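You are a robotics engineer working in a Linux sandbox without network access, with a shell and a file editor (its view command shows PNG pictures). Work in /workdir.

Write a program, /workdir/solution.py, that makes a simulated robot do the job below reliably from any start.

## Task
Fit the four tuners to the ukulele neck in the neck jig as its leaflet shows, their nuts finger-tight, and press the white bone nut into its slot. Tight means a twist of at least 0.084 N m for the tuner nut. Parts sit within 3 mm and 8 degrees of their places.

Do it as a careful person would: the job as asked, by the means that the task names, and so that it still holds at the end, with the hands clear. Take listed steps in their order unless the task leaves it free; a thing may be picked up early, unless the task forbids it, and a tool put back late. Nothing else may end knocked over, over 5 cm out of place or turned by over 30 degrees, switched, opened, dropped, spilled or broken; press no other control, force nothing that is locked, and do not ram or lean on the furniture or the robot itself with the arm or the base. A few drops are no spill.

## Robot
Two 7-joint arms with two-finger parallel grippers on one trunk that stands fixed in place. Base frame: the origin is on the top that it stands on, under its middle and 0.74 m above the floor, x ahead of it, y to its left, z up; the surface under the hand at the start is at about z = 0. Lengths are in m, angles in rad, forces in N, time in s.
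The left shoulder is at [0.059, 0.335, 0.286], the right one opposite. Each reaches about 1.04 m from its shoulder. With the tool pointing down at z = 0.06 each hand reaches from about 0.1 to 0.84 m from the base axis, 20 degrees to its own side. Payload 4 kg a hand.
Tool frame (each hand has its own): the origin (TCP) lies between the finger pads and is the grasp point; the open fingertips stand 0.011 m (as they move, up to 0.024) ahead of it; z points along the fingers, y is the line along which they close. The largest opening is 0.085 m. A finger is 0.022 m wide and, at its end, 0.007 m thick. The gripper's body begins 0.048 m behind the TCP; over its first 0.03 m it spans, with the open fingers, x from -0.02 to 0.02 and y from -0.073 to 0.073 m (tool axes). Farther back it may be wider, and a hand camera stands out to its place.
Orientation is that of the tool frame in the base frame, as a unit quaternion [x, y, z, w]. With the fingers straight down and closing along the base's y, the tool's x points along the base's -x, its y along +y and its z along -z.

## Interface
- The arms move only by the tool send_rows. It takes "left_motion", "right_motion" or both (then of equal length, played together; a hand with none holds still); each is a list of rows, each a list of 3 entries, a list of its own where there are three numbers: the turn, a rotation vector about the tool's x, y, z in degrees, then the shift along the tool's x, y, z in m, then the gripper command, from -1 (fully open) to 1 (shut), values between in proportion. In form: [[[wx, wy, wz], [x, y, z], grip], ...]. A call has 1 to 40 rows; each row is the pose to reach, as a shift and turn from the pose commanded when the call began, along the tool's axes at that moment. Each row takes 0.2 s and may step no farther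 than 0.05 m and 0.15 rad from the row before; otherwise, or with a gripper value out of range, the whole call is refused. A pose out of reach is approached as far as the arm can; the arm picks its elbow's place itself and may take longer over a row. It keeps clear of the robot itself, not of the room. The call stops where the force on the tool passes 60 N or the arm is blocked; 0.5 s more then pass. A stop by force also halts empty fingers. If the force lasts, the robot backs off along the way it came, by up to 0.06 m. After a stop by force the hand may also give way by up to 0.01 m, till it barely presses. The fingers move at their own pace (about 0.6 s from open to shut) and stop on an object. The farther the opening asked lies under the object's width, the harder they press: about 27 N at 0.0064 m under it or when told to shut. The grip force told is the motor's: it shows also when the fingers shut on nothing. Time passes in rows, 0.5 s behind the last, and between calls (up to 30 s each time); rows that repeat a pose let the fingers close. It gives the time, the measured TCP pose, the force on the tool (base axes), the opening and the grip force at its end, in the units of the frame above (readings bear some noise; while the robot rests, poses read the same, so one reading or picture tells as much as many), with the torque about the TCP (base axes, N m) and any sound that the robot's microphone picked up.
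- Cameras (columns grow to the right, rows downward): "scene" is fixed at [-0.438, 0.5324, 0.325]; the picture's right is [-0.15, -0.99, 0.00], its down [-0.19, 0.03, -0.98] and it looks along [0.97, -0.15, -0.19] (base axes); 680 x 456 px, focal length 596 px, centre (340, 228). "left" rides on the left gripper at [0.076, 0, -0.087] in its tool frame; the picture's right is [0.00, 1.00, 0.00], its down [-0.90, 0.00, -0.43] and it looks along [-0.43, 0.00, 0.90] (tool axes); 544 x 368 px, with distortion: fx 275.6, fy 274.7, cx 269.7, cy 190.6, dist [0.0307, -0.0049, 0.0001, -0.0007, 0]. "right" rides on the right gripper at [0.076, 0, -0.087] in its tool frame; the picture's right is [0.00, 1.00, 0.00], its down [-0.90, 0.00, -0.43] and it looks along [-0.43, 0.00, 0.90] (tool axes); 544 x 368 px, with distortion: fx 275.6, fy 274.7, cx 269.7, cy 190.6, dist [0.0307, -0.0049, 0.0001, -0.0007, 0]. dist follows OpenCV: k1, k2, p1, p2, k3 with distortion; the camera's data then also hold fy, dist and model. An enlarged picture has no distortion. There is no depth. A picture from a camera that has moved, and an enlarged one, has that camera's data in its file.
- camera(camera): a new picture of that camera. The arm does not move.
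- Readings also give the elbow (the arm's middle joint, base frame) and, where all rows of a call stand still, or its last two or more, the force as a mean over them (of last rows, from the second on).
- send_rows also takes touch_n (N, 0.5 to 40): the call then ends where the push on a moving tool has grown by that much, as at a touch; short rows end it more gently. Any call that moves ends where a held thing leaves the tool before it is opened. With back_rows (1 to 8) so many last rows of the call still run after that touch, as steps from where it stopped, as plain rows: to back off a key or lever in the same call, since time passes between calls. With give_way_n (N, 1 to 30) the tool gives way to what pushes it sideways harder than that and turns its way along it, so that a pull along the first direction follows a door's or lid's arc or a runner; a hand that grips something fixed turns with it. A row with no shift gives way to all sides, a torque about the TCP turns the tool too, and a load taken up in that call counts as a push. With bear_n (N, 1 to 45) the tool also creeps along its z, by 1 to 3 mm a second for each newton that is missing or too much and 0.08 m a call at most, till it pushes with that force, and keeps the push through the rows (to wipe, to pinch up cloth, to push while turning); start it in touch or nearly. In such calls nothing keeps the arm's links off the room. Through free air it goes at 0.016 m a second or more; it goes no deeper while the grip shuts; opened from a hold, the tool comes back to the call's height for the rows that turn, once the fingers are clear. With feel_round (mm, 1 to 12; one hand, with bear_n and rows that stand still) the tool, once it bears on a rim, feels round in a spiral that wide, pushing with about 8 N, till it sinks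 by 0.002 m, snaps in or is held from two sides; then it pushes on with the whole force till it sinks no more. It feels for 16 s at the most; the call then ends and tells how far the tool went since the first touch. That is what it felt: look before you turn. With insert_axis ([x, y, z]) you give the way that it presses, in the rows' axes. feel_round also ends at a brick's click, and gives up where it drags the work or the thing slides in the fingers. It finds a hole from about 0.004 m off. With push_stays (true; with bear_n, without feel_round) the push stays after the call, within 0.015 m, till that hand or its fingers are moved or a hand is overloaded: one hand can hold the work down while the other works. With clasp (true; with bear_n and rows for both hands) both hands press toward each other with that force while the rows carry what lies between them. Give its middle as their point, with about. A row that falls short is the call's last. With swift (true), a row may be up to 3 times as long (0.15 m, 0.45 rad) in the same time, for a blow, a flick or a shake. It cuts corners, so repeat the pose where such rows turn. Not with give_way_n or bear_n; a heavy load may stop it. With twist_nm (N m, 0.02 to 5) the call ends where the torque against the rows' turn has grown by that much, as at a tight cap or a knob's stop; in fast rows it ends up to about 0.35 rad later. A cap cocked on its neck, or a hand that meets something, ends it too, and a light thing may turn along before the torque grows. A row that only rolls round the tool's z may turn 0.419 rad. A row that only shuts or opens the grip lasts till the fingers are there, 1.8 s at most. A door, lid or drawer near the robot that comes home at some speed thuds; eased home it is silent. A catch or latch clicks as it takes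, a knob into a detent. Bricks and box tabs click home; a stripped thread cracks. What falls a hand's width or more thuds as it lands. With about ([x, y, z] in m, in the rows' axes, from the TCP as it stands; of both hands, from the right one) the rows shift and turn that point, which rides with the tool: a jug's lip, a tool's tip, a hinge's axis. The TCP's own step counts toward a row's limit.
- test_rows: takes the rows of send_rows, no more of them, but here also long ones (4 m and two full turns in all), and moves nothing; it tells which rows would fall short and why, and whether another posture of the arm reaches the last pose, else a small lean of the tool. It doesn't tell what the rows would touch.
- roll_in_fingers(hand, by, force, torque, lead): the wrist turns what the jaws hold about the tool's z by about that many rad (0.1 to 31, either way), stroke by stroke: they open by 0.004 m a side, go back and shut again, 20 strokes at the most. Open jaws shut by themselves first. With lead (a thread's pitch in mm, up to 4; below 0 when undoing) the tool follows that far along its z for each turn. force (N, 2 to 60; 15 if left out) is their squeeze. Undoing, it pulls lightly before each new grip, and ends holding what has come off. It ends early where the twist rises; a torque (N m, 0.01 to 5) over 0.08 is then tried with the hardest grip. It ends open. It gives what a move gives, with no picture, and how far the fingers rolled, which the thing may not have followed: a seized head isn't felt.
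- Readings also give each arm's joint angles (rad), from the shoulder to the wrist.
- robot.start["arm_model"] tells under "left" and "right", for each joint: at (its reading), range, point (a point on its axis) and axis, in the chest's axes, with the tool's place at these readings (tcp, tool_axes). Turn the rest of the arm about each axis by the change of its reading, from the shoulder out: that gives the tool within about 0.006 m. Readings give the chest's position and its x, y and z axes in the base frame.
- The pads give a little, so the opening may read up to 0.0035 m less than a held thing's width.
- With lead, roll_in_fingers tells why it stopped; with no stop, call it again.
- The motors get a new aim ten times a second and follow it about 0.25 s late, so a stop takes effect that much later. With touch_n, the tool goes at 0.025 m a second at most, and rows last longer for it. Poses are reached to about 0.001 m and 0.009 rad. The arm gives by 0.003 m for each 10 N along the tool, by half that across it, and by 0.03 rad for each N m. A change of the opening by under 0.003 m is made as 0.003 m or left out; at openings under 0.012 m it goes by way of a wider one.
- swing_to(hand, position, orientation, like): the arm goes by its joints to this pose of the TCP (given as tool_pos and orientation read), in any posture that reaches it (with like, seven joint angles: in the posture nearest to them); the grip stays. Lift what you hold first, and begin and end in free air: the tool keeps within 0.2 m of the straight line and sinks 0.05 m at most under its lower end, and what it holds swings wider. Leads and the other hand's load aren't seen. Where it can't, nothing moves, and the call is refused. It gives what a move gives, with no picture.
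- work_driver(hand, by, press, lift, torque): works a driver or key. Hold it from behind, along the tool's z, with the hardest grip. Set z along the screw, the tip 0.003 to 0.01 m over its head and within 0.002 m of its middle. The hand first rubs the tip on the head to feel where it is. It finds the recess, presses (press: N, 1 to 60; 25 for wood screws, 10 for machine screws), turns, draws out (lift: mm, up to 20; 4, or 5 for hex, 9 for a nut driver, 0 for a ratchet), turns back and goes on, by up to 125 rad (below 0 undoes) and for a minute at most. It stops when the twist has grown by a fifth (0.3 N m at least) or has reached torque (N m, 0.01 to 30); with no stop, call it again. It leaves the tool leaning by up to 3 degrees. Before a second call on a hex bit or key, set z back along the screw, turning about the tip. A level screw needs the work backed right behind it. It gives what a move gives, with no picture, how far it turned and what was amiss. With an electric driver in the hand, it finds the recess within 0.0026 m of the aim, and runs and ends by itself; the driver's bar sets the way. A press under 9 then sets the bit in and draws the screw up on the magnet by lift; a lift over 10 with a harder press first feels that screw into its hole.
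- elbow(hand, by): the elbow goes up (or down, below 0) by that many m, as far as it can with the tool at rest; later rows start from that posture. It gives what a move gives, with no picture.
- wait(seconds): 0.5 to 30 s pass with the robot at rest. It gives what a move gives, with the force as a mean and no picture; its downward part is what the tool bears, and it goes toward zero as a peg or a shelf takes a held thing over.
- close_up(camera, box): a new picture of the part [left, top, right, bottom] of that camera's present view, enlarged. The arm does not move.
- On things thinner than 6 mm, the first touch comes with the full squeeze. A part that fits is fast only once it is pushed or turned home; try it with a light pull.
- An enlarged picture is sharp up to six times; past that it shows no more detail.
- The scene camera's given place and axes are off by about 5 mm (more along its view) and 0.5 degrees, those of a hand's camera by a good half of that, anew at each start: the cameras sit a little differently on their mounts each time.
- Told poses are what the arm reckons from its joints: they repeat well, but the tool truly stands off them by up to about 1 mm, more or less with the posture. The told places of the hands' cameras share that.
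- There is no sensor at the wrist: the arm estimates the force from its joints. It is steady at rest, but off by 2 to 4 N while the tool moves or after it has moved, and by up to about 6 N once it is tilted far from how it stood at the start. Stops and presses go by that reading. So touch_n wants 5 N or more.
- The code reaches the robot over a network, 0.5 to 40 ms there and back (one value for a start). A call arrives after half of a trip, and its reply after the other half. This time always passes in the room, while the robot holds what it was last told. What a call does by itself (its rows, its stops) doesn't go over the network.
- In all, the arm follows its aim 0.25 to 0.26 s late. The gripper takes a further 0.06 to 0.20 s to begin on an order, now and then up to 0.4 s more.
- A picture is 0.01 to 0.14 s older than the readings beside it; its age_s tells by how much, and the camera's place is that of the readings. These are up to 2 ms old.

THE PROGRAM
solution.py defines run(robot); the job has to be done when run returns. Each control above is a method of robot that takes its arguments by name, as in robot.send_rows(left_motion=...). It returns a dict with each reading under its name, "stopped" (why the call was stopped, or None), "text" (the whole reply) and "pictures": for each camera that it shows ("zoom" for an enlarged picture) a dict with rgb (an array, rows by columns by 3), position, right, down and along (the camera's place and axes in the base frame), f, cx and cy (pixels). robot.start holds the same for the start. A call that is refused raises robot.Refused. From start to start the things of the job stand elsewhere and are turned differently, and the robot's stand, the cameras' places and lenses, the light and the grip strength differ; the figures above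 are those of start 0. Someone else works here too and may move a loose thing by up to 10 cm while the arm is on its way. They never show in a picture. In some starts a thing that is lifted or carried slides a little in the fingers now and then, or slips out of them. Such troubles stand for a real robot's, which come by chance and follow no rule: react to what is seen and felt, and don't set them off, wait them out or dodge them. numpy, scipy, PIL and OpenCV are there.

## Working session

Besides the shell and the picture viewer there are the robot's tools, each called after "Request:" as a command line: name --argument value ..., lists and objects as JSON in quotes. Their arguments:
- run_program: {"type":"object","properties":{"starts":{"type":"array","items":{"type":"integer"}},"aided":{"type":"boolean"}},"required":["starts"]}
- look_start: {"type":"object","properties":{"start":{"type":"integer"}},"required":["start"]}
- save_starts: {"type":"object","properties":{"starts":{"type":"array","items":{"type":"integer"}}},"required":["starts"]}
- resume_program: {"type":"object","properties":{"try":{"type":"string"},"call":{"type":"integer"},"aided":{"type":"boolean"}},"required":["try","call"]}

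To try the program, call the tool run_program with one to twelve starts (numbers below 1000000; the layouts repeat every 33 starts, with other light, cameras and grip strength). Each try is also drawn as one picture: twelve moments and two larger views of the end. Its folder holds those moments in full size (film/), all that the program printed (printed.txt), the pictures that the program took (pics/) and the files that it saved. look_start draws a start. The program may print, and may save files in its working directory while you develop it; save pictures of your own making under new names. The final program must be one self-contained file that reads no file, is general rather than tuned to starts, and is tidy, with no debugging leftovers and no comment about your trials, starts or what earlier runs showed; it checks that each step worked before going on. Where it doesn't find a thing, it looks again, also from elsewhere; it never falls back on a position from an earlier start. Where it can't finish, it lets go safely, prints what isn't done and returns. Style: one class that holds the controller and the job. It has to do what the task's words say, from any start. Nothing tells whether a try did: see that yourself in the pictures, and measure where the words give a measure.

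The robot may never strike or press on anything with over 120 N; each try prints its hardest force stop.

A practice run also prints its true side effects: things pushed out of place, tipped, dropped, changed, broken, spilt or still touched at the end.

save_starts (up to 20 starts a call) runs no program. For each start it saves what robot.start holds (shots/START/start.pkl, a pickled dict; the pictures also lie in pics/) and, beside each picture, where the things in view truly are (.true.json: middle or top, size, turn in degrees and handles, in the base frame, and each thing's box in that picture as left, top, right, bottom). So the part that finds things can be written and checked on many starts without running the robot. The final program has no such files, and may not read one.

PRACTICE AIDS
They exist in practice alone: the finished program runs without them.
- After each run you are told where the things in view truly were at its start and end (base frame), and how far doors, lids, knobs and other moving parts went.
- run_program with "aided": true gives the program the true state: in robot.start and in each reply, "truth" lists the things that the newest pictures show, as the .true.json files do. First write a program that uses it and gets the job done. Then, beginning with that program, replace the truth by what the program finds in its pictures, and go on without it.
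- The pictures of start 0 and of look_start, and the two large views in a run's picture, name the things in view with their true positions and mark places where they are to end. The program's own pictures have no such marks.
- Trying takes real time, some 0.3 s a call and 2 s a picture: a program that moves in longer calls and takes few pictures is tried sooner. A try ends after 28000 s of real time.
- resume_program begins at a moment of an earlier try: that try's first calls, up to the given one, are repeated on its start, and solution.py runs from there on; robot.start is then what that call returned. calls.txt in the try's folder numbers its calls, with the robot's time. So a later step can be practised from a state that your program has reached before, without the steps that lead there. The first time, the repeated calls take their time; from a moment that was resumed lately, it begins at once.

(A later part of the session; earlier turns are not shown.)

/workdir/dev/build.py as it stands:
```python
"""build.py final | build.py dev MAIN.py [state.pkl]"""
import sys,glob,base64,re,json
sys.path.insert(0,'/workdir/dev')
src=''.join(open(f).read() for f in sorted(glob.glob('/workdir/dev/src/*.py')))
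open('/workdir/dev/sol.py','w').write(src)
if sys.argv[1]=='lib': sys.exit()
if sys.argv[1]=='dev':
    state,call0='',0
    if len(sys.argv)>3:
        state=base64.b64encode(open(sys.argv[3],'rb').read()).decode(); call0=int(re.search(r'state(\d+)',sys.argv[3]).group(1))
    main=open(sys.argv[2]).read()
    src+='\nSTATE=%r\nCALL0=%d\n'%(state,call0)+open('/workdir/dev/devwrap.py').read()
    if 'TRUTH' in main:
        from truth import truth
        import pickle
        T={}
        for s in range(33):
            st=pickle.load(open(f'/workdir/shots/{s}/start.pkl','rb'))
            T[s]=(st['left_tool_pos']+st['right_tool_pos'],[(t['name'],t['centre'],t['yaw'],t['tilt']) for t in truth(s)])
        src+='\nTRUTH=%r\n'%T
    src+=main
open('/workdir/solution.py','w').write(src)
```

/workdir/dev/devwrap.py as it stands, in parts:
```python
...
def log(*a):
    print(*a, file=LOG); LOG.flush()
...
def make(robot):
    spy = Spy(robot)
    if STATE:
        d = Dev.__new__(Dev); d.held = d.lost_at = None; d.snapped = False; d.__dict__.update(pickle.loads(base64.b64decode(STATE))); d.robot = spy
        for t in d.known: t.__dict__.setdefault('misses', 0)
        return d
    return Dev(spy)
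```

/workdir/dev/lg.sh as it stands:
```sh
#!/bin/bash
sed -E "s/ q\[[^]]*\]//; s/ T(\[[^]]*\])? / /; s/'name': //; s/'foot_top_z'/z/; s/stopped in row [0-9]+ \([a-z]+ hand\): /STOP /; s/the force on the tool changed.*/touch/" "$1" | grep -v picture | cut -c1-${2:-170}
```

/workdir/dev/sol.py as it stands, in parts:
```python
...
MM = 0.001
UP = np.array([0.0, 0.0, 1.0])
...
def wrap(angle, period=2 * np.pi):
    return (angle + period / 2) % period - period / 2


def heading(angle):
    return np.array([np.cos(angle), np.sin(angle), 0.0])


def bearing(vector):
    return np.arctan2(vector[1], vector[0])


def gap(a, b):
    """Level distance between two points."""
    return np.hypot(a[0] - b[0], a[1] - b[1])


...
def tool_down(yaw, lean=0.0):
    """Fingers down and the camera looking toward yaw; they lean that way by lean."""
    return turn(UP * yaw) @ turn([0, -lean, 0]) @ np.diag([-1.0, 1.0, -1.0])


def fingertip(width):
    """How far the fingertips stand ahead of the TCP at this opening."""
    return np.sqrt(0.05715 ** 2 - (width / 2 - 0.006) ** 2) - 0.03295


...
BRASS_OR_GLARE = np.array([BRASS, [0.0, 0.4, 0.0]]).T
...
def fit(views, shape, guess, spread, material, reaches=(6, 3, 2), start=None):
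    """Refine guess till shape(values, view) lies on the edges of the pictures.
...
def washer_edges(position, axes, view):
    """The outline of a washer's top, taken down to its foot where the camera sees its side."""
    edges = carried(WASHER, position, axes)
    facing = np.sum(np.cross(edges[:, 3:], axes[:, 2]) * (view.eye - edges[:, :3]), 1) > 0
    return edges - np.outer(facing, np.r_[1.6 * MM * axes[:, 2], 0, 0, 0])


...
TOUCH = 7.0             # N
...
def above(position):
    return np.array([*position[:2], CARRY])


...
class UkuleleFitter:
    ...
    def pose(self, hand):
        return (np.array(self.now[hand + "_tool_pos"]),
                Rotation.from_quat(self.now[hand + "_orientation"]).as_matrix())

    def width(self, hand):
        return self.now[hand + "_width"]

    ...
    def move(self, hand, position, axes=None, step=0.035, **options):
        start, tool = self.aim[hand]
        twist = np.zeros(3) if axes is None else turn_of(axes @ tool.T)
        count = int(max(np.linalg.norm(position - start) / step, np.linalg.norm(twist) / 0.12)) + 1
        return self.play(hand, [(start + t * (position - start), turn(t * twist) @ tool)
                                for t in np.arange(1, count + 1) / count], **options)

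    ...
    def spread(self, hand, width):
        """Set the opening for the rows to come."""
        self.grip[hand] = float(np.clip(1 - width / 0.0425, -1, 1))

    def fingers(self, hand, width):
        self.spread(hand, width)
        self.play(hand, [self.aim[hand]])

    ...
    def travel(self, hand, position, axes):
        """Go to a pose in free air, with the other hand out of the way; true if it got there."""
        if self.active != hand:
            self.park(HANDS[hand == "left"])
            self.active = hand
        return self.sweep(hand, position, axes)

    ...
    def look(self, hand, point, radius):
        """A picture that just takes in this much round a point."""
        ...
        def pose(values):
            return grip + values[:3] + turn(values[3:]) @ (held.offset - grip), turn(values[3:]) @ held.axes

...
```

```bash
cd /workdir && dev/lg.sh runs/018_start23/log.txt 170 | grep -A7 -B2 "^grasp " | grep -vE "^pinpoint|^washer|w0.07" | head -75
```

```text
grasp right washer [ 0.3831 -0.0305  0.0332] z axis [ 0.3272 -0.2866 -0.9004] offset [ 1.5876 -0.1075 22.5696]
#131 t253.8 send_ r n3  p[0.3829, -0.0302, 0.0869] F[1.2, -1.3, -1.7] w0.0252 f0 
#132 t257.1 send_ r n14 {'touch_n': 7.0} p[0.3829, -0.031, 0.0329] F[-1.5, -3.0, -0.8] w0.0252 f0 
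#133 t258.8 send_ r n1  p[0.381, -0.0301, 0.0359] F[-0.7, -1.7, -1.6] w0.0000 f19 STOP the held thing left the tool; the commanded pose is now the measured one
#134 t259.9 send_ r n1  p[0.381, -0.0301, 0.0358] F[-0.5, -1.8, -2.0] w0.0240 f0 
#135 t260.8 send_ r n2  p[0.3809, -0.0305, 0.0923] F[-1.9, -1.0, -0.6] w0.0240 f0 
grasped False
--
grasp right washer [ 0.3995 -0.1048  0.0325] z axis [ 0.      0.3429 -0.9394] offset [-10.3429   0.      24.4044]
#148 t279.1 send_ r n1  p[0.3995, -0.105, 0.0873] F[0.0, 0.9, -0.1] w0.0252 f0 
#149 t282.6 send_ r n15 {'touch_n': 7.0} p[0.3996, -0.1051, 0.0322] F[-2.2, 0.4, 5.1] w0.0255 f0 
#150 t284.2 send_ r n1  p[0.4001, -0.1051, 0.033] F[-1.0, 0.7, 7.7] w0.0000 f14 
#151 t286.1 send_ r n1  p[0.3999, -0.1053, 0.0335] F[-0.5, 1.5, -0.6] w0.0240 f0 
#152 t287.0 send_ r n2  p[0.3991, -0.1051, 0.0894] F[0.1, 0.7, -0.5] w0.0240 f0 
grasped False
--
grasp right washer [ 0.3953 -0.1743  0.0325] z axis [-0.     -0.3429 -0.9394] offset [-10.3429   0.      24.4044]
#165 t313.2 send_ r n1  p[0.395, -0.1743, 0.0866] F[-1.2, -2.4, -0.1] w0.0252 f0 
#166 t316.8 send_ r n15 {'touch_n': 7.0} p[0.3956, -0.1748, 0.0319] F[-1.2, -3.4, 3.9] w0.0252 f0 
#167 t318.7 send_ r n1  p[0.3943, -0.1744, 0.0338] F[-2.0, -3.4, 0.6] w0.0000 f0 STOP the held thing left the tool; the commanded pose is now the measured one
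#168 t319.8 send_ r n1  p[0.3943, -0.1745, 0.0337] F[-1.5, -3.4, -2.0] w0.0240 f0 
#169 t320.7 send_ r n2  p[0.3937, -0.1746, 0.0922] F[-0.2, -2.7, -0.7] w0.0240 f0 
grasped False
--
grasp right washer [ 0.3964 -0.0613  0.0323] z axis [ 0.  0. -1.] offset [-8.4644  0.0653 22.5482]
#182 t344.1 send_ r n1  p[0.3969, -0.0614, 0.0867] F[0.1, -0.2, -0.2] w0.0255 f0 
#183 t347.4 send_ r n14 {'touch_n': 7.0} p[0.3964, -0.0612, 0.0323] F[-1.8, -0.3, -1.0] w0.0255 f0 
#184 t348.3 send_ r n1  p[0.3964, -0.0612, 0.0322] F[-1.3, 0.1, -0.9] w0.0159 f24 
#185 t349.6 send_ r n4  p[0.3964, -0.0611, 0.0923] F[0.4, -0.6, -1.2] w0.0159 f24 
grasped True
#186 t353.0 swing r n0  p[0.3373, 0.0637, 0.0922] F[0.0, 1.9, 0.0] w0.0153 f24 
#187 t353.9 send_ r n2  p[0.3252, 0.047, 0.1035] F[-0.5, 1.4, 0.7] w0.0153 f23 
--
grasp right washer [ 0.3998 -0.1049  0.0325] z axis [ 0.      0.3429 -0.9394] offset [-10.3429   0.      24.4044]
#200 t372.7 send_ r n1  p[0.3997, -0.1051, 0.0866] F[-0.1, 1.1, -0.3] w0.0252 f0 
#201 t376.6 send_ r n15 {'touch_n': 7.0} p[0.4001, -0.1055, 0.0323] F[1.0, -0.6, 1.2] w0.0252 f0 STOP touch
#202 t377.7 send_ r n1  p[0.4008, -0.1055, 0.0334] F[0.6, -1.5, 2.9] w0.0000 f18 
#203 t378.8 send_ r n1  p[0.3999, -0.1048, 0.0321] F[-0.1, -0.5, 0.7] w0.0240 f0 
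#204 t379.7 send_ r n2  p[0.4004, -0.1051, 0.0923] F[-1.3, 2.1, -0.8] w0.0240 f0 
grasped False
--
grasp right washer [ 0.3944 -0.1741  0.0325] z axis [-0.     -0.3429 -0.9394] offset [-10.3429   0.      24.4044]
#211 t400.0 send_ r n1  p[0.3944, -0.1738, 0.0866] F[1.2, -2.8, -0.5] w0.0252 f0 
#212 t403.5 send_ r n15 {'touch_n': 7.0} p[0.3946, -0.1739, 0.0319] F[-1.6, -1.5, 4.9] w0.0252 f0 
#213 t404.8 send_ r n1  p[0.3953, -0.173, 0.0329] F[-2.1, -0.6, 5.4] w0.0000 f14 
#214 t406.4 send_ r n1  p[0.395, -0.1732, 0.0332] F[-2.3, -1.7, -1.6] w0.0240 f0 
#215 t407.3 send_ r n2  p[0.3947, -0.1741, 0.0889] F[0.4, -2.6, -0.9] w0.0240 f0 
grasped False
--
grasp right washer [ 0.3682 -0.0312  0.0265] z axis [-0.3312  0.0887 -0.9394] offset [-10.3429   0.      24.4044]
#237 t442.4 send_ r n1  p[0.3684, -0.0309, 0.0871] F[-0.8, 2.0, -0.9] w0.0252 f0 
#238 t446.5 send_ r n16 {'touch_n': 7.0} p[0.3681, -0.0314, 0.0262] F[-0.6, -0.1, -0.2] w0.0252 f0 STOP touch
#239 t448.0 send_ r n1  p[0.3687, -0.0311, 0.0272] F[0.3, -0.8, 1.9] w0.0000 f14 
#240 t449.1 send_ r n1  p[0.3688, -0.0314, 0.0263] F[-0.6, -1.6, -0.5] w0.0240 f0 
#241 t450.2 send_ r n2  p[0.3679, -0.0314, 0.0922] F[-0.5, 0.7, 0.4] w0.0240 f0 
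grasped False
#242 t451.9 send_ r n1  p[0.368, -0.0314, 0.0917] F[-0.4, 0.7, 0.4] w0.0699 f0 
--
grasp right washer [ 0.3972 -0.1042  0.0325] z axis [ 0.      0.3429 -0.9394] offset [-10.3429   0.      24.4044]
#254 t470.6 send_ r n1  p[0.397, -0.104, 0.0868] F[-0.6, 0.7, 1.2] w0.0249 f0 
#255 t474.1 send_ r n15 {'touch_n': 7.0} p[0.3968, -0.1043, 0.0322] F[-3.1, 1.9, 5.9] w0.0249 f0 
#256 t475.6 send_ r n1  p[0.3983, -0.1049, 0.0329] F[-2.2, 2.1, 8.6] w0.0000 f14 
#257 t477.6 send_ r n1  p[0.3982, -0.1052, 0.0334] F[-1.8, 2.4, -1.3] w0.0240 f0 
#258 t478.5 send_ r n2  p[0.3973, -0.1049, 0.0885] F[0.0, 1.9, 0.9] w0.0240 f0 
grasped False
--
grasp right washer [ 0.3682 -0.0304  0.0265] z axis [-0.3312  0.0887 -0.9394] offset [-10.3429   0.      24.4044]
#266 t488.5 send_ r n1  p[0.3679, -0.0307, 0.0873] F[-1.7, 0.0, 0.3] w0.0249 f0 
#267 t492.2 send_ r n16 {'touch_n': 7.0} p[0.3684, -0.0295, 0.026] F[-1.9, 1.3, 4.3] w0.0252 f1 
#268 t493.4 send_ r n1  p[0.3696, -0.0306, 0.0261] F[-2.4, -0.1, 4.9] w0.0000 f18 
#269 t494.7 send_ r n1  p[0.3697, -0.0307, 0.0263] F[-2.3, 0.7, -0.3] w0.0240 f0 
#270 t495.8 send_ r n2  p[0.3684, -0.03, 0.0898] F[-2.2, -0.6, -0.9] w0.0240 f0 
grasped False
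--
grasp right washer [ 0.3973 -0.1043  0.0325] z axis [ 0.      0.3429 -0.9394] offset [-10.3429   0.      24.4044]
```

```bash
cd /workdir && cat > dev/m6.py <<'EOF'
def run(robot):
    d = make(robot); h = 'right'; S = SimpleNamespace(near=np.array([0.303, -0.03, 0.0]), yaw=0)
    def locate():
        v = d.look(h, S.near, 0.06)
        t = min((t for t in d.robot.truth if 'washer' in t['name']), key=lambda t: gap(t['centre'], S.near))
        z = t['centre'][2] - 0.001; S.yaw = t['yaw']
        val, sh = fit([v], lambda p, view: washer_edges(np.r_[p, z], np.eye(3), view), t['centre'][:2], [0.002] * 2, BRASS_OR_GLARE, (8, 4, 2))
        S.near = np.r_[val, z]; return t
    d.fingers(h, 0.05); d.travel(h, above(S.near), tool_down(0.0, -0.35))
    for lean, off, widths, phase in TRIALS:
        d.move(h, np.r_[S.near[:2], 0.06], tool_down(bearing(-d.aim[h][1][:, 0]), -lean)); t = locate()
        if t['tilt'] or S.near[2] > 0.001 or gap(S.near, [0.303, -0.03]) > 0.06: log('RESULT gone', t); break
        axes = tool_down(np.radians(wrap(S.yaw + phase, 45)), -lean)
        corner = S.near + off * MM * heading(bearing(-axes[:, 0]))
        position = corner - axes @ [-0.011, 0, fingertip(0.016)]
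        d.spread(h, 0.025); d.move(h, position + 0.006 * UP, axes)
        d.move(h, position - 0.0025 * UP, step=0.004, touch_n=TOUCH); z0 = d.pose(h)[0][2]; ws = []
        for w in widths: d.fingers(h, w); ws.append(round(d.width(h) * 1000, 1))
        rise = d.pose(h)[0][2] - z0; f = d.now[h + '_finger_force']
        d.move(h, position + 0.008 * UP); d.look(h, S.near, 0.025)
        t = min((t for t in d.robot.truth if 'washer' in t['name']), key=lambda t: gap(t['centre'], S.near))
        log('RESULT lean', lean, 'off', off, 'phase', phase, 'cmd', widths, 'w', ws, 'f %.0f rise %.1f' % (f, rise * 1000), 'LIFTED' if t['centre'][2] > 0.004 else 'no', 'tilt', t['tilt'], 'w', d.width(h))
        d.move(h, position + 0.0005 * UP); d.fingers(h, 0.04); d.aim[h] = d.pose(h)
G = (0.019, 0.013)
TRIALS = [(lean, off, G, phase) for lean in (0.35, 0.6) for off in (0, 2, -2) for phase in (0, 22.5)] + [(0.15, 0, G, 0), (0.15, 0, G, 22.5), (0.78, 0, G, 0), (0.78, 0, G, 22.5)] + [(lean, 0, (0.019, 0.013, 0.0), phase) for lean in (0.35, 0.6) for phase in (0, 22.5)]
EOF
python3 dev/build.py dev dev/m6.py runs/018_start23/state0289.pkl
```

```text
(no output)
```

Request:
resume_program --try "018_start23" --call 289 --aided true

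```text
start 23: the program ran to its end; ended at 692 s after 206 calls; force stops 0; side effects: none; picture: runs/019_start23/film.png
truly, at the start (base frame, m): ukulele neck middle [0.431, 0.314, 0.011], turned -87.0 degrees; ukulele tuner middle [0.178, 0.089, 0.021], turned -25.0 degrees; brass tuner washer middle [0.39, -0.037, 0.012], turned -100.0 degrees; ukulele tuner middle [0.199, -0.208, 0.021], turned 86.0 degrees; brass tuner washer middle [0.397, -0.07, 0.011], turned -89.0 degrees; ukulele tuner middle [0.474, -0.082, 0.021], turned 115.0 degrees; brass tuner washer middle [0.401, -0.108, 0.007], turned -89.0 degrees; ukulele tuner middle [0.27, -0.04, 0.021], turned 68.0 degrees; brass tuner washer middle [0.397, -0.173, 0.007], turned -92.0 degrees; tuner nut middle [0.328, -0.105, 0.003], turned -125.0 degrees; tuner nut middle [0.279, -0.148, 0.003], turned -175.0 degrees; tuner nut middle [0.348, -0.203, 0.003], turned -178.0 degrees; white bone nut middle [0.487, -0.216, 0.005], turned 32.0 degrees; tuner leaflet middle [0.622, 0.063, 0.133], turned -91.0 degrees; maple spacer middle [0.362, -0.35, 0.016], turned -90.0 degrees; cream slug coil middle [0.425, -0.39, 0.006], turned -90.0 degrees
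truly, at the end (base frame, m): ukulele neck middle [0.32, 0.213, 0.034], turned -90.0 degrees; ukulele tuner middle [0.352, 0.114, 0.033], turned -90.0 degrees; brass tuner washer middle [0.283, -0.039, 0.001], turned -160.0 degrees; ukulele tuner middle [0.351, 0.066, 0.033], turned -90.0 degrees; ukulele tuner middle [0.288, 0.114, 0.033], turned 90.0 degrees; ukulele tuner middle [0.288, 0.066, 0.033], turned 91.0 degrees; tuner nut middle [0.328, -0.105, 0.003], turned -125.0 degrees; tuner nut middle [0.279, -0.148, 0.003], turned -175.0 degrees; maple spacer middle [0.278, -0.35, 0.016], turned -90.0 degrees; bar magnet middle [0.32, -0.35, 0.016], turned -90.0 degrees; maple spacer middle [0.362, -0.35, 0.016], turned -90.0 degrees; tuner leaflet middle [0.622, 0.063, 0.133], turned -91.0 degrees; cream slug coil middle [0.425, -0.39, 0.006], turned -90.0 degrees
```

```bash
cd /workdir && grep RESULT runs/019_start23/log.txt
```

```text
RESULT lean 0.35 off 0 phase 0 cmd (0.019, 0.013) w [18.0, 12.9] f 0 rise 1.9 no tilt 0 w 0.0129
RESULT lean 0.35 off 0 phase 22.5 cmd (0.019, 0.013) w [19.2, 14.4] f 3 rise 0.4 LIFTED tilt 0 w 0.0144
RESULT lean 0.35 off 2 phase 0 cmd (0.019, 0.013) w [17.1, 14.1] f 4 rise 0.4 no tilt 0 w 0.012
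RESULT lean 0.35 off 2 phase 22.5 cmd (0.019, 0.013) w [18.0, 14.4] f 5 rise 0.4 LIFTED tilt 0 w 0.0144
RESULT lean 0.35 off -2 phase 0 cmd (0.019, 0.013) w [18.0, 13.2] f 2 rise 0.2 no tilt 0 w 0.012
RESULT lean 0.35 off -2 phase 22.5 cmd (0.019, 0.013) w [17.1, 14.4] f 3 rise 0.2 LIFTED tilt 0 w 0.0147
RESULT lean 0.6 off 0 phase 0 cmd (0.019, 0.013) w [17.7, 15.3] f 6 rise 0.4 no tilt 0 w 0.0132
RESULT lean 0.6 off 0 phase 22.5 cmd (0.019, 0.013) w [18.9, 14.7] f 4 rise 0.1 LIFTED tilt 0 w 0.0147
RESULT lean 0.6 off 2 phase 0 cmd (0.019, 0.013) w [18.0, 13.2] f 0 rise 0.3 no tilt 0 w 0.0129
RESULT lean 0.6 off 2 phase 22.5 cmd (0.019, 0.013) w [18.9, 14.7] f 3 rise 0.4 LIFTED tilt 0 w 0.0147
RESULT lean 0.6 off -2 phase 0 cmd (0.019, 0.013) w [19.5, 12.9] f 4 rise 1.0 no tilt 0 w 0.0105
RESULT lean 0.6 off -2 phase 22.5 cmd (0.019, 0.013) w [17.1, 14.7] f 3 rise 0.3 LIFTED tilt 0 w 0.0147
RESULT lean 0.15 off 0 phase 0 cmd (0.019, 0.013) w [19.2, 11.7] f 1 rise 1.5 no tilt 0 w 0.0111
RESULT lean 0.15 off 0 phase 22.5 cmd (0.019, 0.013) w [18.9, 14.4] f 7 rise 0.3 LIFTED tilt 0 w 0.0144
RESULT lean 0.78 off 0 phase 0 cmd (0.019, 0.013) w [19.5, 12.3] f 6 rise 0.3 no tilt 0 w 0.0132
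RESULT lean 0.78 off 0 phase 22.5 cmd (0.019, 0.013) w [17.7, 14.7] f 9 rise 0.3 LIFTED tilt 0 w 0.0147
RESULT lean 0.35 off 0 phase 0 cmd (0.019, 0.013, 0.0) w [18.0, 12.9, 0.0] f 20 rise 1.6 LIFTED tilt 0 w 0.0
RESULT lean 0.35 off 0 phase 22.5 cmd (0.019, 0.013, 0.0) w [17.7, 14.7, 14.4] f 24 rise 0.3 LIFTED tilt 0 w 0.0144
RESULT lean 0.6 off 0 phase 0 cmd (0.019, 0.013, 0.0) w [18.0, 13.2, 0.0] f 18 rise 0.6 LIFTED tilt 0 w 0.0
RESULT lean 0.6 off 0 phase 22.5 cmd (0.019, 0.013, 0.0) w [17.7, 14.7, 14.7] f 24 rise 0.3 LIFTED tilt 0 w 0.0147
```

```bash
cd /workdir; wc -l dev/src/*; cat dev/src/a_vision.py
```

```text
  433 dev/src/a_vision.py
  324 dev/src/b_control.py
  284 dev/src/c_fetch.py
  194 dev/src/d_job.py
 1235 total
"""Fit four tuners, their washers and nuts, and the bone nut to a ukulele neck.

Parts are found by matching their outlines in the pictures of the hand cameras.
Each camera is calibrated on the jig, and every part is measured again in the
fingers, right above its place, before it is put in.
"""
import itertools
from types import SimpleNamespace

import cv2
import numpy as np
from scipy import ndimage, optimize
from scipy.spatial.transform import Rotation

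MM = 0.001
UP = np.array([0.0, 0.0, 1.0])
HANDS = ("left", "right")


# ---------------------------------------------------------------- geometry

def turn(vector):
    return Rotation.from_rotvec(vector).as_matrix()


def turn_of(matrix):
    return Rotation.from_matrix(matrix).as_rotvec()


def wrap(angle, period=2 * np.pi):
    return (angle + period / 2) % period - period / 2


def heading(angle):
    return np.array([np.cos(angle), np.sin(angle), 0.0])


def bearing(vector):
    return np.arctan2(vector[1], vector[0])


def gap(a, b):
    """Level distance between two points."""
    return np.hypot(a[0] - b[0], a[1] - b[1])


def tilt_of(axes):
    """The angle between the third of these axes and the vertical."""
    return np.arccos(min(1.0, abs(axes[2, 2])))


def tool_down(yaw, lean=0.0):
    """Fingers down and the camera looking toward yaw; they lean that way by lean."""
    return turn(UP * yaw) @ turn([0, -lean, 0]) @ np.diag([-1.0, 1.0, -1.0])


def fingertip(width):
    """How far the fingertips stand ahead of the TCP at this opening."""
    return np.sqrt(0.05715 ** 2 - (width / 2 - 0.006) ** 2) - 0.03295


def attitude(pose):
    """A pose is x, y, z, yaw and perhaps two tilts about the base's x and y."""
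    level = turn(UP * pose[3])
    return turn([pose[4], pose[5], 0]) @ level if len(pose) > 4 else level


def spot(pose, *local_mm):
    """A point of a thing, given in mm in its own frame."""
    return pose[:3] + attitude(pose) @ np.array(local_mm) * MM


def carried(outline, position, axes):
    return np.hstack([outline[:, :3] @ axes.T + position, outline[:, 3:] @ axes.T])


def placed(outline, pose):
    return carried(outline, pose[:3], attitude(pose))


# An outline has a point and a tangent in each row; its thing lies to the left.

def path(corners, z, step, inset=0.0, closed=True):
    corners = np.array(corners, float)
    rows = []
    for a, b in list(zip(corners, np.roll(corners, -1, 0)))[:None if closed else -1]:
        length = np.linalg.norm(b - a)
        along = (b - a) / length
        for s in np.linspace(inset, length - inset, max(2, round(length / step))):
            rows.append([*(a + s * along) * MM, z * MM, *along, 0])
    return np.array(rows)


def box(x, y, length, width, z, step, inset=0.0, hole=False):
    corners = [(x + i * length / 2, y + j * width / 2)
               for i, j in ((-1, -1), (1, -1), (1, 1), (-1, 1))]
    return path(corners[::-1] if hole else corners, z, step, inset)


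def circle(x, y, radius, z, count, hole=False):
    a = np.arange(count) * 2 * np.pi / count
    sense = -1 if hole else 1
    return np.stack([(x + radius * np.cos(a)) * MM, (y + radius * np.sin(a)) * MM,
                     np.full(count, z * MM), -sense * np.sin(a), sense * np.cos(a), 0 * a], 1)


# ---------------------------------------------------------------- the kit
# Sizes in mm. Each thing's origin is on its underside. The jig and the neck
# have theirs amid the four posts, with x toward the heel.

POSTS = [(-24, -20), (-24, 20), (24, -20), (24, 20)]
JIG_CORNERS = [(69, 39), (69, 63), (-69, 63), (-69, -63), (69, -63), (69, -39), (320, -39), (320, 39)]
JIG = np.vstack([path(JIG_CORNERS, 12, 6, 3)] + [box(x, y, 23, 21, 15, 6, 3, hole=True) for x, y in POSTS])
JIG_RIM = np.vstack([path([(69, 50), (69, 63), (0, 63)], 12, 1, 1.5, closed=False),
                     path([(0, -63), (69, -63), (69, -50)], 12, 1, 1.5, closed=False)])
PLATE = np.vstack([box(0, 0, 88, 72, 15, 2.5, 2)]
                  + [box(x, y, 23, 21, 15, 2.5, 3, hole=True) for x, y in POSTS])
HEAD_CORNERS = [(66, 18), (48, 33), (-52, 37), (-60.5, 18), (-66, 0),
                (-60.5, -18), (-52, -37), (48, -33), (66, -18)]
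HEAD_RIM = path(HEAD_CORNERS, 12, 2.5, 1.5, closed=False)
HEAD = np.vstack([HEAD_RIM] + [circle(x, y, 4.6, 12, 20, hole=True) for x, y in POSTS])
HEAD_NEAR = HEAD[HEAD[:, 0] > 0.008]
LIP = path([(66, -18), (66, 18)], 20, 0.5, 1.5, closed=False)
RACK = box(0, 0, 160, 36, 6, 3, 2)
BUTTON = box(27.6, 0, 13.6, 16.9, 5.6, 1, 2.5)
TUNER = np.vstack([box(0, 0, 19.4, 21, 10, 1.5, 2), BUTTON[::2],
                   path([(12, -1.7), (20, -1.7)], 6, 1.5, closed=False),
                   path([(20, 1.7), (12, 1.7)], 6, 1.5, closed=False)])
TUNER_ENDS = np.vstack([box(0, 0, 19.4, 21, 10, 0.7, 2), BUTTON])
TUNER_ENDS = TUNER_ENDS[(np.abs(TUNER_ENDS[:, 1]) > 0.004) & (np.abs(TUNER_ENDS[:, 1]) < 0.01)]
POST_TOP = circle(0, 0, 3, 41.3, 36)
POST_FACE = circle(0, 0, 2.25, 42, 36)
NUT = np.vstack([path([7.5 * heading(a)[:2] for a in np.radians(np.arange(0, 360, 60))], 6, 1, 0.8),
                 circle(0, 0, 4.22, 6, 26, hole=True)])
WASHER_RIM = circle(0, 0, 7.9, 1.5, 48)
WASHER = np.vstack([circle(0, 0, 7.85, 1.8, 48), circle(0, 0, 4.35, 1.8, 26, hole=True)])
BONE = np.vstack([box(0, 0, 5.8, 35.8, 10, 1.2, 0.8),
                  path([(2.9, 17.9), (-2.9, 17.9)], 10, 0.4, 0.8, closed=False),
                  path([(-2.9, -17.9), (2.9, -17.9)], 10, 0.4, 0.8, closed=False)])

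# The level faces that a loose part may lie on.
JIG_TOPS = [path(JIG_CORNERS, 12, 3), box(0, 0, 88, 72, 15, 3)]
NECK_TOPS = [path(HEAD_CORNERS, 12, 3), path([(66, -18), (310, -23), (310, 23), (66, 18)], 20, 3)]
RACK_TOPS = [box(0, 0, 160, 36, 6, 3)] + [box(x, 0, 6, 24, 14, 1.5) for x in (-60, -20, 20, 60)]

# Weights of red, green and blue that make a material stand out from the rest.
PALE = np.array([-0.7, 0.0, 1.0])
PINE = np.array([0.0, 1.0, -0.3])
PLY = np.array([0.0, 0.0, 1.0])
ORANGE = np.array([1.6, -0.8, -0.3])
BRASS = np.array([0.0, 1.0, -1.0])
BRASS_OR_GLARE = np.array([BRASS, [0.0, 0.4, 0.0]]).T


def kind(outline, material, period, score, width, hold, turns, in_hand, play):
    """How to know a part and how to take it.

    It looks the same every period degrees, and is sure from this score on. It is
    width wide between the pads, the fingertips come to its point hold, and the
    hand may be turned against it by any of turns. The camera then sees in_hand of
    it, and it may sit off by play: mm along the tool's axes, then mrad about them.
    """
    return SimpleNamespace(outline=outline, material=material, period=np.radians(period), score=score,
                           width=width * MM, hold=np.array(hold) * MM, turns=np.radians(turns),
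                           in_hand=in_hand, play=np.array(play) * MM + 1e-6)


KINDS = {
    "tuner": kind(TUNER, PALE, 360, 0.62, 22, (0, 0, 4), (0, 180), TUNER_ENDS, (2, 0, 0.1, 0, 2, 0)),
    "neck": kind(HEAD, ORANGE, 360, 0.62, 36, (95, 0, 4), (0,), HEAD_NEAR, (2, 0.2, 0.2, 2, 20, 20)),
    "washer": kind(WASHER, BRASS_OR_GLARE, 10, 0.5, 16, (0, 0, 0), range(0, 360, 15), WASHER, (2, 0.1, 0.3, 5, 30, 0)),
    "nut": kind(NUT, PALE, 60, 0.8, 13, (0, 0, 1), range(0, 360, 60), NUT, (2, 0.1, 0, 0, 0, 0)),
    "bone nut": kind(BONE, PALE, 180, 0.84, 6, (0, 0, 5), (90, 270), BONE, (2, 0, 0, 0, 0, 0))}


def fitting(z, hover, field, marks, mark_z, material, entry, slack):
    """How to put a part in, with lengths in mm.

    It is let down to the height z on the jig. When it hovers so high over that, a
    picture of field (x and z from its seat, and radius) shows it and one of the marks,
    whose origin is at mark_z. The last entry of the way down is gone by touch, and
    the part is in if no more than slack of it is left.
    """
    return SimpleNamespace(z=z, hover=hover * MM, field=np.array(field) * MM, marks=marks, mark_z=mark_z,
                           material=material, entry=entry * MM, slack=slack * MM)


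FITTINGS = {
    "tuner": fitting(12, 16, (0, 20, 48), [PLATE], 0, PLY, 7, 1.5),
    "neck": fitting(24, 36, (40, 36, 40), [JIG_RIM], 0, PINE, 34, 26),
    "washer": fitting(36, 44, (0, 32, 26), [POST_TOP, POST_FACE], 12, PALE, 22, 2),
    "nut": fitting(45, 35, (0, 23, 24), [POST_TOP, POST_FACE], 12, PALE, 13, 2.5),
    "bone nut": fitting(41, 12, (0, 7, 36), [LIP], 24, ORANGE, 7, 1.8)}
SLOT = (73, 0)          # the bone nut's place on the jig
HEAD_TOP = 36           # heights on the jig, in mm
WASHER_TOP = 38
BONE_TOP = 50
PITCH = 1.25            # of the tuners' thread
THREAD = 7              # the way of a nut from where it takes to the washer
TWIST = 0.13            # N m, to be safely over finger-tight


# ---------------------------------------------------------------- vision

FRAME = np.array([544, 368])        # size of a hand camera's picture
FOCUS = 275.0                       # and its focal length, roughly
CONTRAST = 0.025                    # an edge counts in full if it is well over this steep


def camera_axes(picture):
    return np.array([picture["right"], picture["down"], picture["along"]]).T


def mounted(view, mount):
    """The view with its camera at this place and with these axes in the tool's frame."""
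    view.eye, view.axes = view.tcp + view.tool @ mount[0], view.tool @ mount[1]
    return view


def project(view, points):
    c = (points - view.eye) @ view.axes
    return view.centre + view.f * c[..., :2] / np.maximum(c[..., 2:], 1e-3)


def unproject(view, pixels, z):
    flat = (np.asarray(pixels, float) - view.centre) / view.f
    ray = np.concatenate([flat, np.ones_like(flat[..., :1])], -1) @ view.axes.T
    return view.eye + ray * (z - view.eye[2]) / np.minimum(ray[..., 2:], -1e-3)


def visible(view, points):
    """Which points are in the picture and not behind a finger."""
    pixels = project(view, points)
    seen = np.all((pixels > 2) & (pixels < np.array(view.size) - 3), -1)
    eye = (view.eye - view.tcp) @ view.tool
    ray = (points - view.eye) @ view.tool + 1e-9
    inner, tip = view.width / 2, fingertip(view.width)
    for x, y0, y1, z0, z1 in ((0.012, inner + 0.0008, inner + 0.009, tip - 0.04, tip + 0.001),
                              (0.009, inner + 0.007, inner + 0.022, tip - 0.04, tip - 0.004),
                              (0.02, min(inner, 0.012 + inner / 2), inner + 0.06, -0.07, tip - 0.03)):
        for side in (-1, 1):
            a = (np.array([-x, side * y0, z0]) - eye) / ray
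            b = (np.array([x, side * y1, z1]) - eye) / ray
            enter, leave = np.minimum(a, b).max(-1), np.maximum(a, b).min(-1)
            seen &= (enter > leave) | (enter > 1)
    return seen


def from_above(view, centre, z, half, step):
    """The log colours of a level square as seen from straight above."""
    ticks = np.arange(-half, half + 1) * step
    x, y = np.meshgrid(centre[0] + ticks, centre[1] + ticks)
    points = np.stack([x, y, np.full_like(x, z)], -1)
    pixels = project(view, points).astype(np.float32)
    shrink = step * view.f / np.linalg.norm(points[half, half] - view.eye)
    smooth = cv2.GaussianBlur(view.rgb, (0, 0), max(0.5, 0.4 * shrink))
    colours = cv2.remap(smooth, pixels[..., 0], pixels[..., 1], cv2.INTER_LINEAR,
                        borderMode=cv2.BORDER_REPLICATE)
    return np.log(colours + 10), points, visible(view, points)


def matches(view, outlines, material, centre, radius, step):
    """How well each outline fits the picture for each level shift of it; 1 is a full score."""
    level = np.median(outlines[0][:, 2])
    shapes = []
    for edges in outlines:
        ends = np.array([edges[:, :3], edges[:, :3] + 1e-4 * edges[:, 3:]])
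        flat, ahead = (unproject(view, project(view, ends), level) if radius < 0.1 else ends)[..., :2]
        tangents = (ahead - flat) / (np.linalg.norm(ahead - flat, axis=1, keepdims=True) + 1e-12)
        shapes.append((np.rint((flat - centre[:2]) / step).astype(int), tangents))
    arm = max(np.abs(cells).max() for cells, _ in shapes)
    span = int(np.ceil(radius / step))
    colours, _, seen = from_above(view, centre, level, span + arm, step)
    scores = np.full((len(shapes), 2 * span + 1, 2 * span + 1), -1.0, np.float32)
    for weights in material.reshape(3, -1).T:
        shade = (colours @ weights).astype(np.float32)
        slope = np.stack([ndimage.gaussian_filter(shade, 1.0, order=o) for o in ((0, 1), (1, 0))], -1)
        slope /= np.sqrt(np.sum(slope ** 2, -1, keepdims=True) + CONTRAST ** 2)
        slope *= ndimage.binary_erosion(seen)[..., None]
        for score, (cells, tangents) in zip(scores, shapes):
            (x0, y0), (x1, y1) = cells.min(0), cells.max(0)
            stencil = np.zeros((y1 - y0 + 1, x1 - x0 + 1, 2), np.float32)
            np.add.at(stencil, (cells[:, 1] - y0, cells[:, 0] - x0), tangents[:, ::-1] * [-1, 1])
            part = np.ascontiguousarray(slope[arm + y0:arm + y1 + 2 * span + 1, arm + x0:arm + x1 + 2 * span + 1])
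            np.maximum(score, cv2.matchTemplate(part, stencil, cv2.TM_CCORR) / len(cells), out=score)
    return scores


def peaks(scores, poses, step, count=1):
    """The best of these matches, each as its score and its pose moved to where it fits."""
    best, found = scores.max(0), []
    for _ in range(count):
        _, score, _, (i, j) = cv2.minMaxLoc(best)
        pose = poses[scores[:, j, i].argmax()].copy()
        pose[:2] += (np.array([i, j]) - len(best) // 2) * step
        found.append((score, pose))
        cv2.circle(best, (i, j), int(0.012 / step), -1.0, -1)
    return found


def search(view, outline, material, centre, radius, yaws, step, count=1):
    """The best level poses of an outline near centre, as (score, pose)."""
    poses = [np.r_[centre[:3], yaw] for yaw in yaws]
    scores = matches(view, [placed(outline, pose) for pose in poses], material, centre, radius, step)
    return peaks(scores, poses, step, count)


def brass_spots(view, centre, radius):
    """Rough poses of the washers near centre, known by their colour."""
    step = 0.0007
    colours, points, seen = from_above(view, centre, centre[2], int(radius / step), step)
    usual = np.median(np.log(view.rgb[::4, ::4] + 10) @ BRASS)
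    labels, count = ndimage.label(ndimage.binary_fill_holes(seen & (colours @ BRASS > usual + 0.6)))
    spots = [points[labels == k] for k in 1 + np.flatnonzero(np.bincount(labels.ravel())[1:] > 120)]
    return [np.r_[s.mean(0), 0] for s in spots if np.ptp(s, axis=0).max() < 0.024]


def edge_points(view, edges, material, reach):
    """Where the picture's edge lies across each outline point, and how clear it is."""
    pixels = project(view, edges[:, :3])
    along = project(view, edges[:, :3] + 1e-4 * edges[:, 3:]) - pixels
    along /= np.linalg.norm(along, axis=1, keepdims=True) + 1e-12
    outward = along[:, ::-1] * [-1, 1]
    offsets = np.arange(-reach - 3, reach + 3.1, 0.5)
    profile = 0
    for k in range(-2, 3):
        at = ((pixels + k * along)[:, None] + outward[:, None] * offsets[:, None]).astype(np.float32)
        profile = profile + cv2.remap(view.rgb, at[..., 0], at[..., 1], cv2.INTER_LINEAR,
                                      borderMode=cv2.BORDER_REPLICATE) / 5
    shades = (profile / (profile.mean(1, keepdims=True) + 10)) @ material.reshape(3, -1)
    fall = -2 * ndimage.gaussian_filter1d(shades, 1.8, axis=1, order=1)[:, 5:-5].min(-1)
    rows, peak = np.arange(len(edges)), np.argmax(fall[:, 1:-1], 1) + 1
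    a, b, c = (fall[rows, peak + k] for k in (-1, 0, 1))
    offset = offsets[peak + 5] + 0.25 * np.clip((a - c) / np.minimum(a - 2 * b + c, -1e-9), -2, 2)
    clear = np.clip((b - 0.008) / 0.025, 0, 1) * (b >= a) * (b >= c)
    return pixels + outward * offset[:, None], outward, clear * visible(view, edges[:, :3])


def fit(views, shape, guess, spread, material, reaches=(6, 3, 2), start=None):
    """Refine guess till shape(values, view) lies on the edges of the pictures.

    Gives the values and the share of the visible outline that has an edge.
    """
    guess, spread = np.array(guess, float), np.array(spread, float)
    values = guess if start is None else start
    for reach in reaches:
        found = [edge_points(v, shape(values, v), material, reach) for v in views]
        clear = np.concatenate([f[2] for f in found])

        def misses(trial):
            return np.concatenate([np.sum((project(v, shape(trial, v)[:, :3]) - at) * outward, 1)
                                   for v, (at, outward, _) in zip(views, found)])

        miss = misses(values)
        jacobian = np.stack([(misses(values + 0.001 * d) - miss) * 1000 for d in np.diag(spread)], 1)
        step = np.zeros(len(values))
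        for k in range(8):
            weight = clear / (1 + ((miss + jacobian @ step) / max(0.6, reach / 1.5 ** k)) ** 2)
            step = -np.linalg.solve(jacobian.T @ (jacobian * weight[:, None]) + np.eye(len(step)),
                                    jacobian.T @ (weight * miss) + (values - guess) / spread)
        values = values + step * spread
    shown = sum(visible(v, shape(values, v)[:, :3]).sum() for v in views)
    near = np.abs(miss + jacobian @ step) < 1.5
    return values, np.sum(clear * near) / max(shown, 0.3 * len(clear))


def fit_pose(views, outline, guess, spread, material, reaches=(6, 3, 2)):
    return fit(views, lambda pose, _: placed(outline, pose), guess, spread, material, reaches)


def washer_edges(position, axes, view):
    """The outline of a washer's top, taken down to its foot where the camera sees its side."""
    edges = carried(WASHER, position, axes)
    facing = np.sum(np.cross(edges[:, 3:], axes[:, 2]) * (view.eye - edges[:, :3]), 1) > 0
    return edges - np.outer(facing, np.r_[1.6 * MM * axes[:, 2], 0, 0, 0])


def find_washer(views, near):
    """A washer's height and tilt from two pictures, and the share of its outline that they show."""
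    def shape(values, view):
        # The arm may stand a little off its told pose in the second picture.
        return washer_edges(values[:3] + np.r_[values[6:], 0] * (view is views[1]), attitude(values), view)

    fits, step = [], 0.0006
    for tilt in [(0, 0)] + [0.8 * heading(a)[:2] for a in np.radians(np.arange(0, 360, 45))]:
        found = []
        for z in near[2] + np.arange(-12, 13, 3) * MM:
            pose = np.r_[unproject(views[0], project(views[0], near[:3]), z), 0, tilt]
            scores = sum(matches(view, [washer_edges(pose[:3], attitude(pose), view)], BRASS_OR_GLARE,
                                 pose, 0.014, step) for view in views)
            found += peaks(scores, [pose], step)
        fits.append(fit(views, shape, np.r_[max(found, key=lambda f: f[0])[1], 0, 0],
                        [0.002, 0.002, 0.004, 1e-6, 0.3, 0.3, 0.0005, 0.0005], BRASS_OR_GLARE, (6, 4, 3, 2)))
    values, share = max(fits, key=lambda f: f[1])
    return values[:6], share


def finger_edges(width):
    """The edges of the fingertips that their camera sees against the jig, in the tool's frame."""
    inner, tip = width / 2 / MM, fingertip(width) / MM - 0.4
    right = np.vstack([path([(9.7, inner + 1), (9.7, inner + 5.5)], tip, 0.4, closed=False),
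                       path([(-4.7, inner), (7.7, inner)], tip, 0.6, closed=False)])
    return np.vstack([right, right * [1, -1, 1, -1, 1, -1]])


def fit_mount(views, seen, told):
    """The camera's mount and the jig's pose that explain pictures of the plate and the fingers.

    seen holds the plate's pose in each view, as that view's camera was placed so far.
    The arm may stand a little off its told pose in each of them.
    """
    def mount(values):
        return told[0] + values[:3], turn(values[3:6]) @ told[1]

    def shape(values, view):
        offset, axes = mount(values)
        eye, off = view.tcp + view.tool @ offset, values[11:].reshape(-1, 3)[[v is view for v in views]][0]
        plate = placed(PLATE, values[6:10] + np.r_[off, 0]) - np.r_[eye, 0, 0, 0]
        # Halfway along their rays the fingers' edges look the same and aren't hidden by the fingers.
        fingers = (carried(finger_edges(values[10]), view.tcp, view.tool) - np.r_[eye, 0, 0, 0]) / 2
        # A camera off its place sees the same as one on it would of a moved scene.
        return carried(np.vstack([plate, fingers]), view.eye, view.axes @ (view.tool @ axes).T)

    def misses(values):
        pixels = [project(v, shape(values, v)[:len(PLATE):6, :3]) - project(v, placed(PLATE, pose)[::6, :3])
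                  for v, pose in zip(views, seen)]
        return np.r_[np.ravel(pixels), (values - guess) / spread]

    guess = np.r_[np.zeros(6), np.mean(seen, 0) * [1, 1, 0, 1], views[0].width, np.zeros(3 * len(views))]
    spread = np.r_[[0.004] * 3, [0.008] * 3, 0.02, 0.02, 0.0007, 0.1, 0.001, [0.0004] * 3 * len(views)]
    start = optimize.least_squares(misses, guess, x_scale=spread).x
    values, share = fit(views, shape, guess, spread, PLY, (10, 6, 3, 2), start)
    return mount(values), values[6:10], share
```

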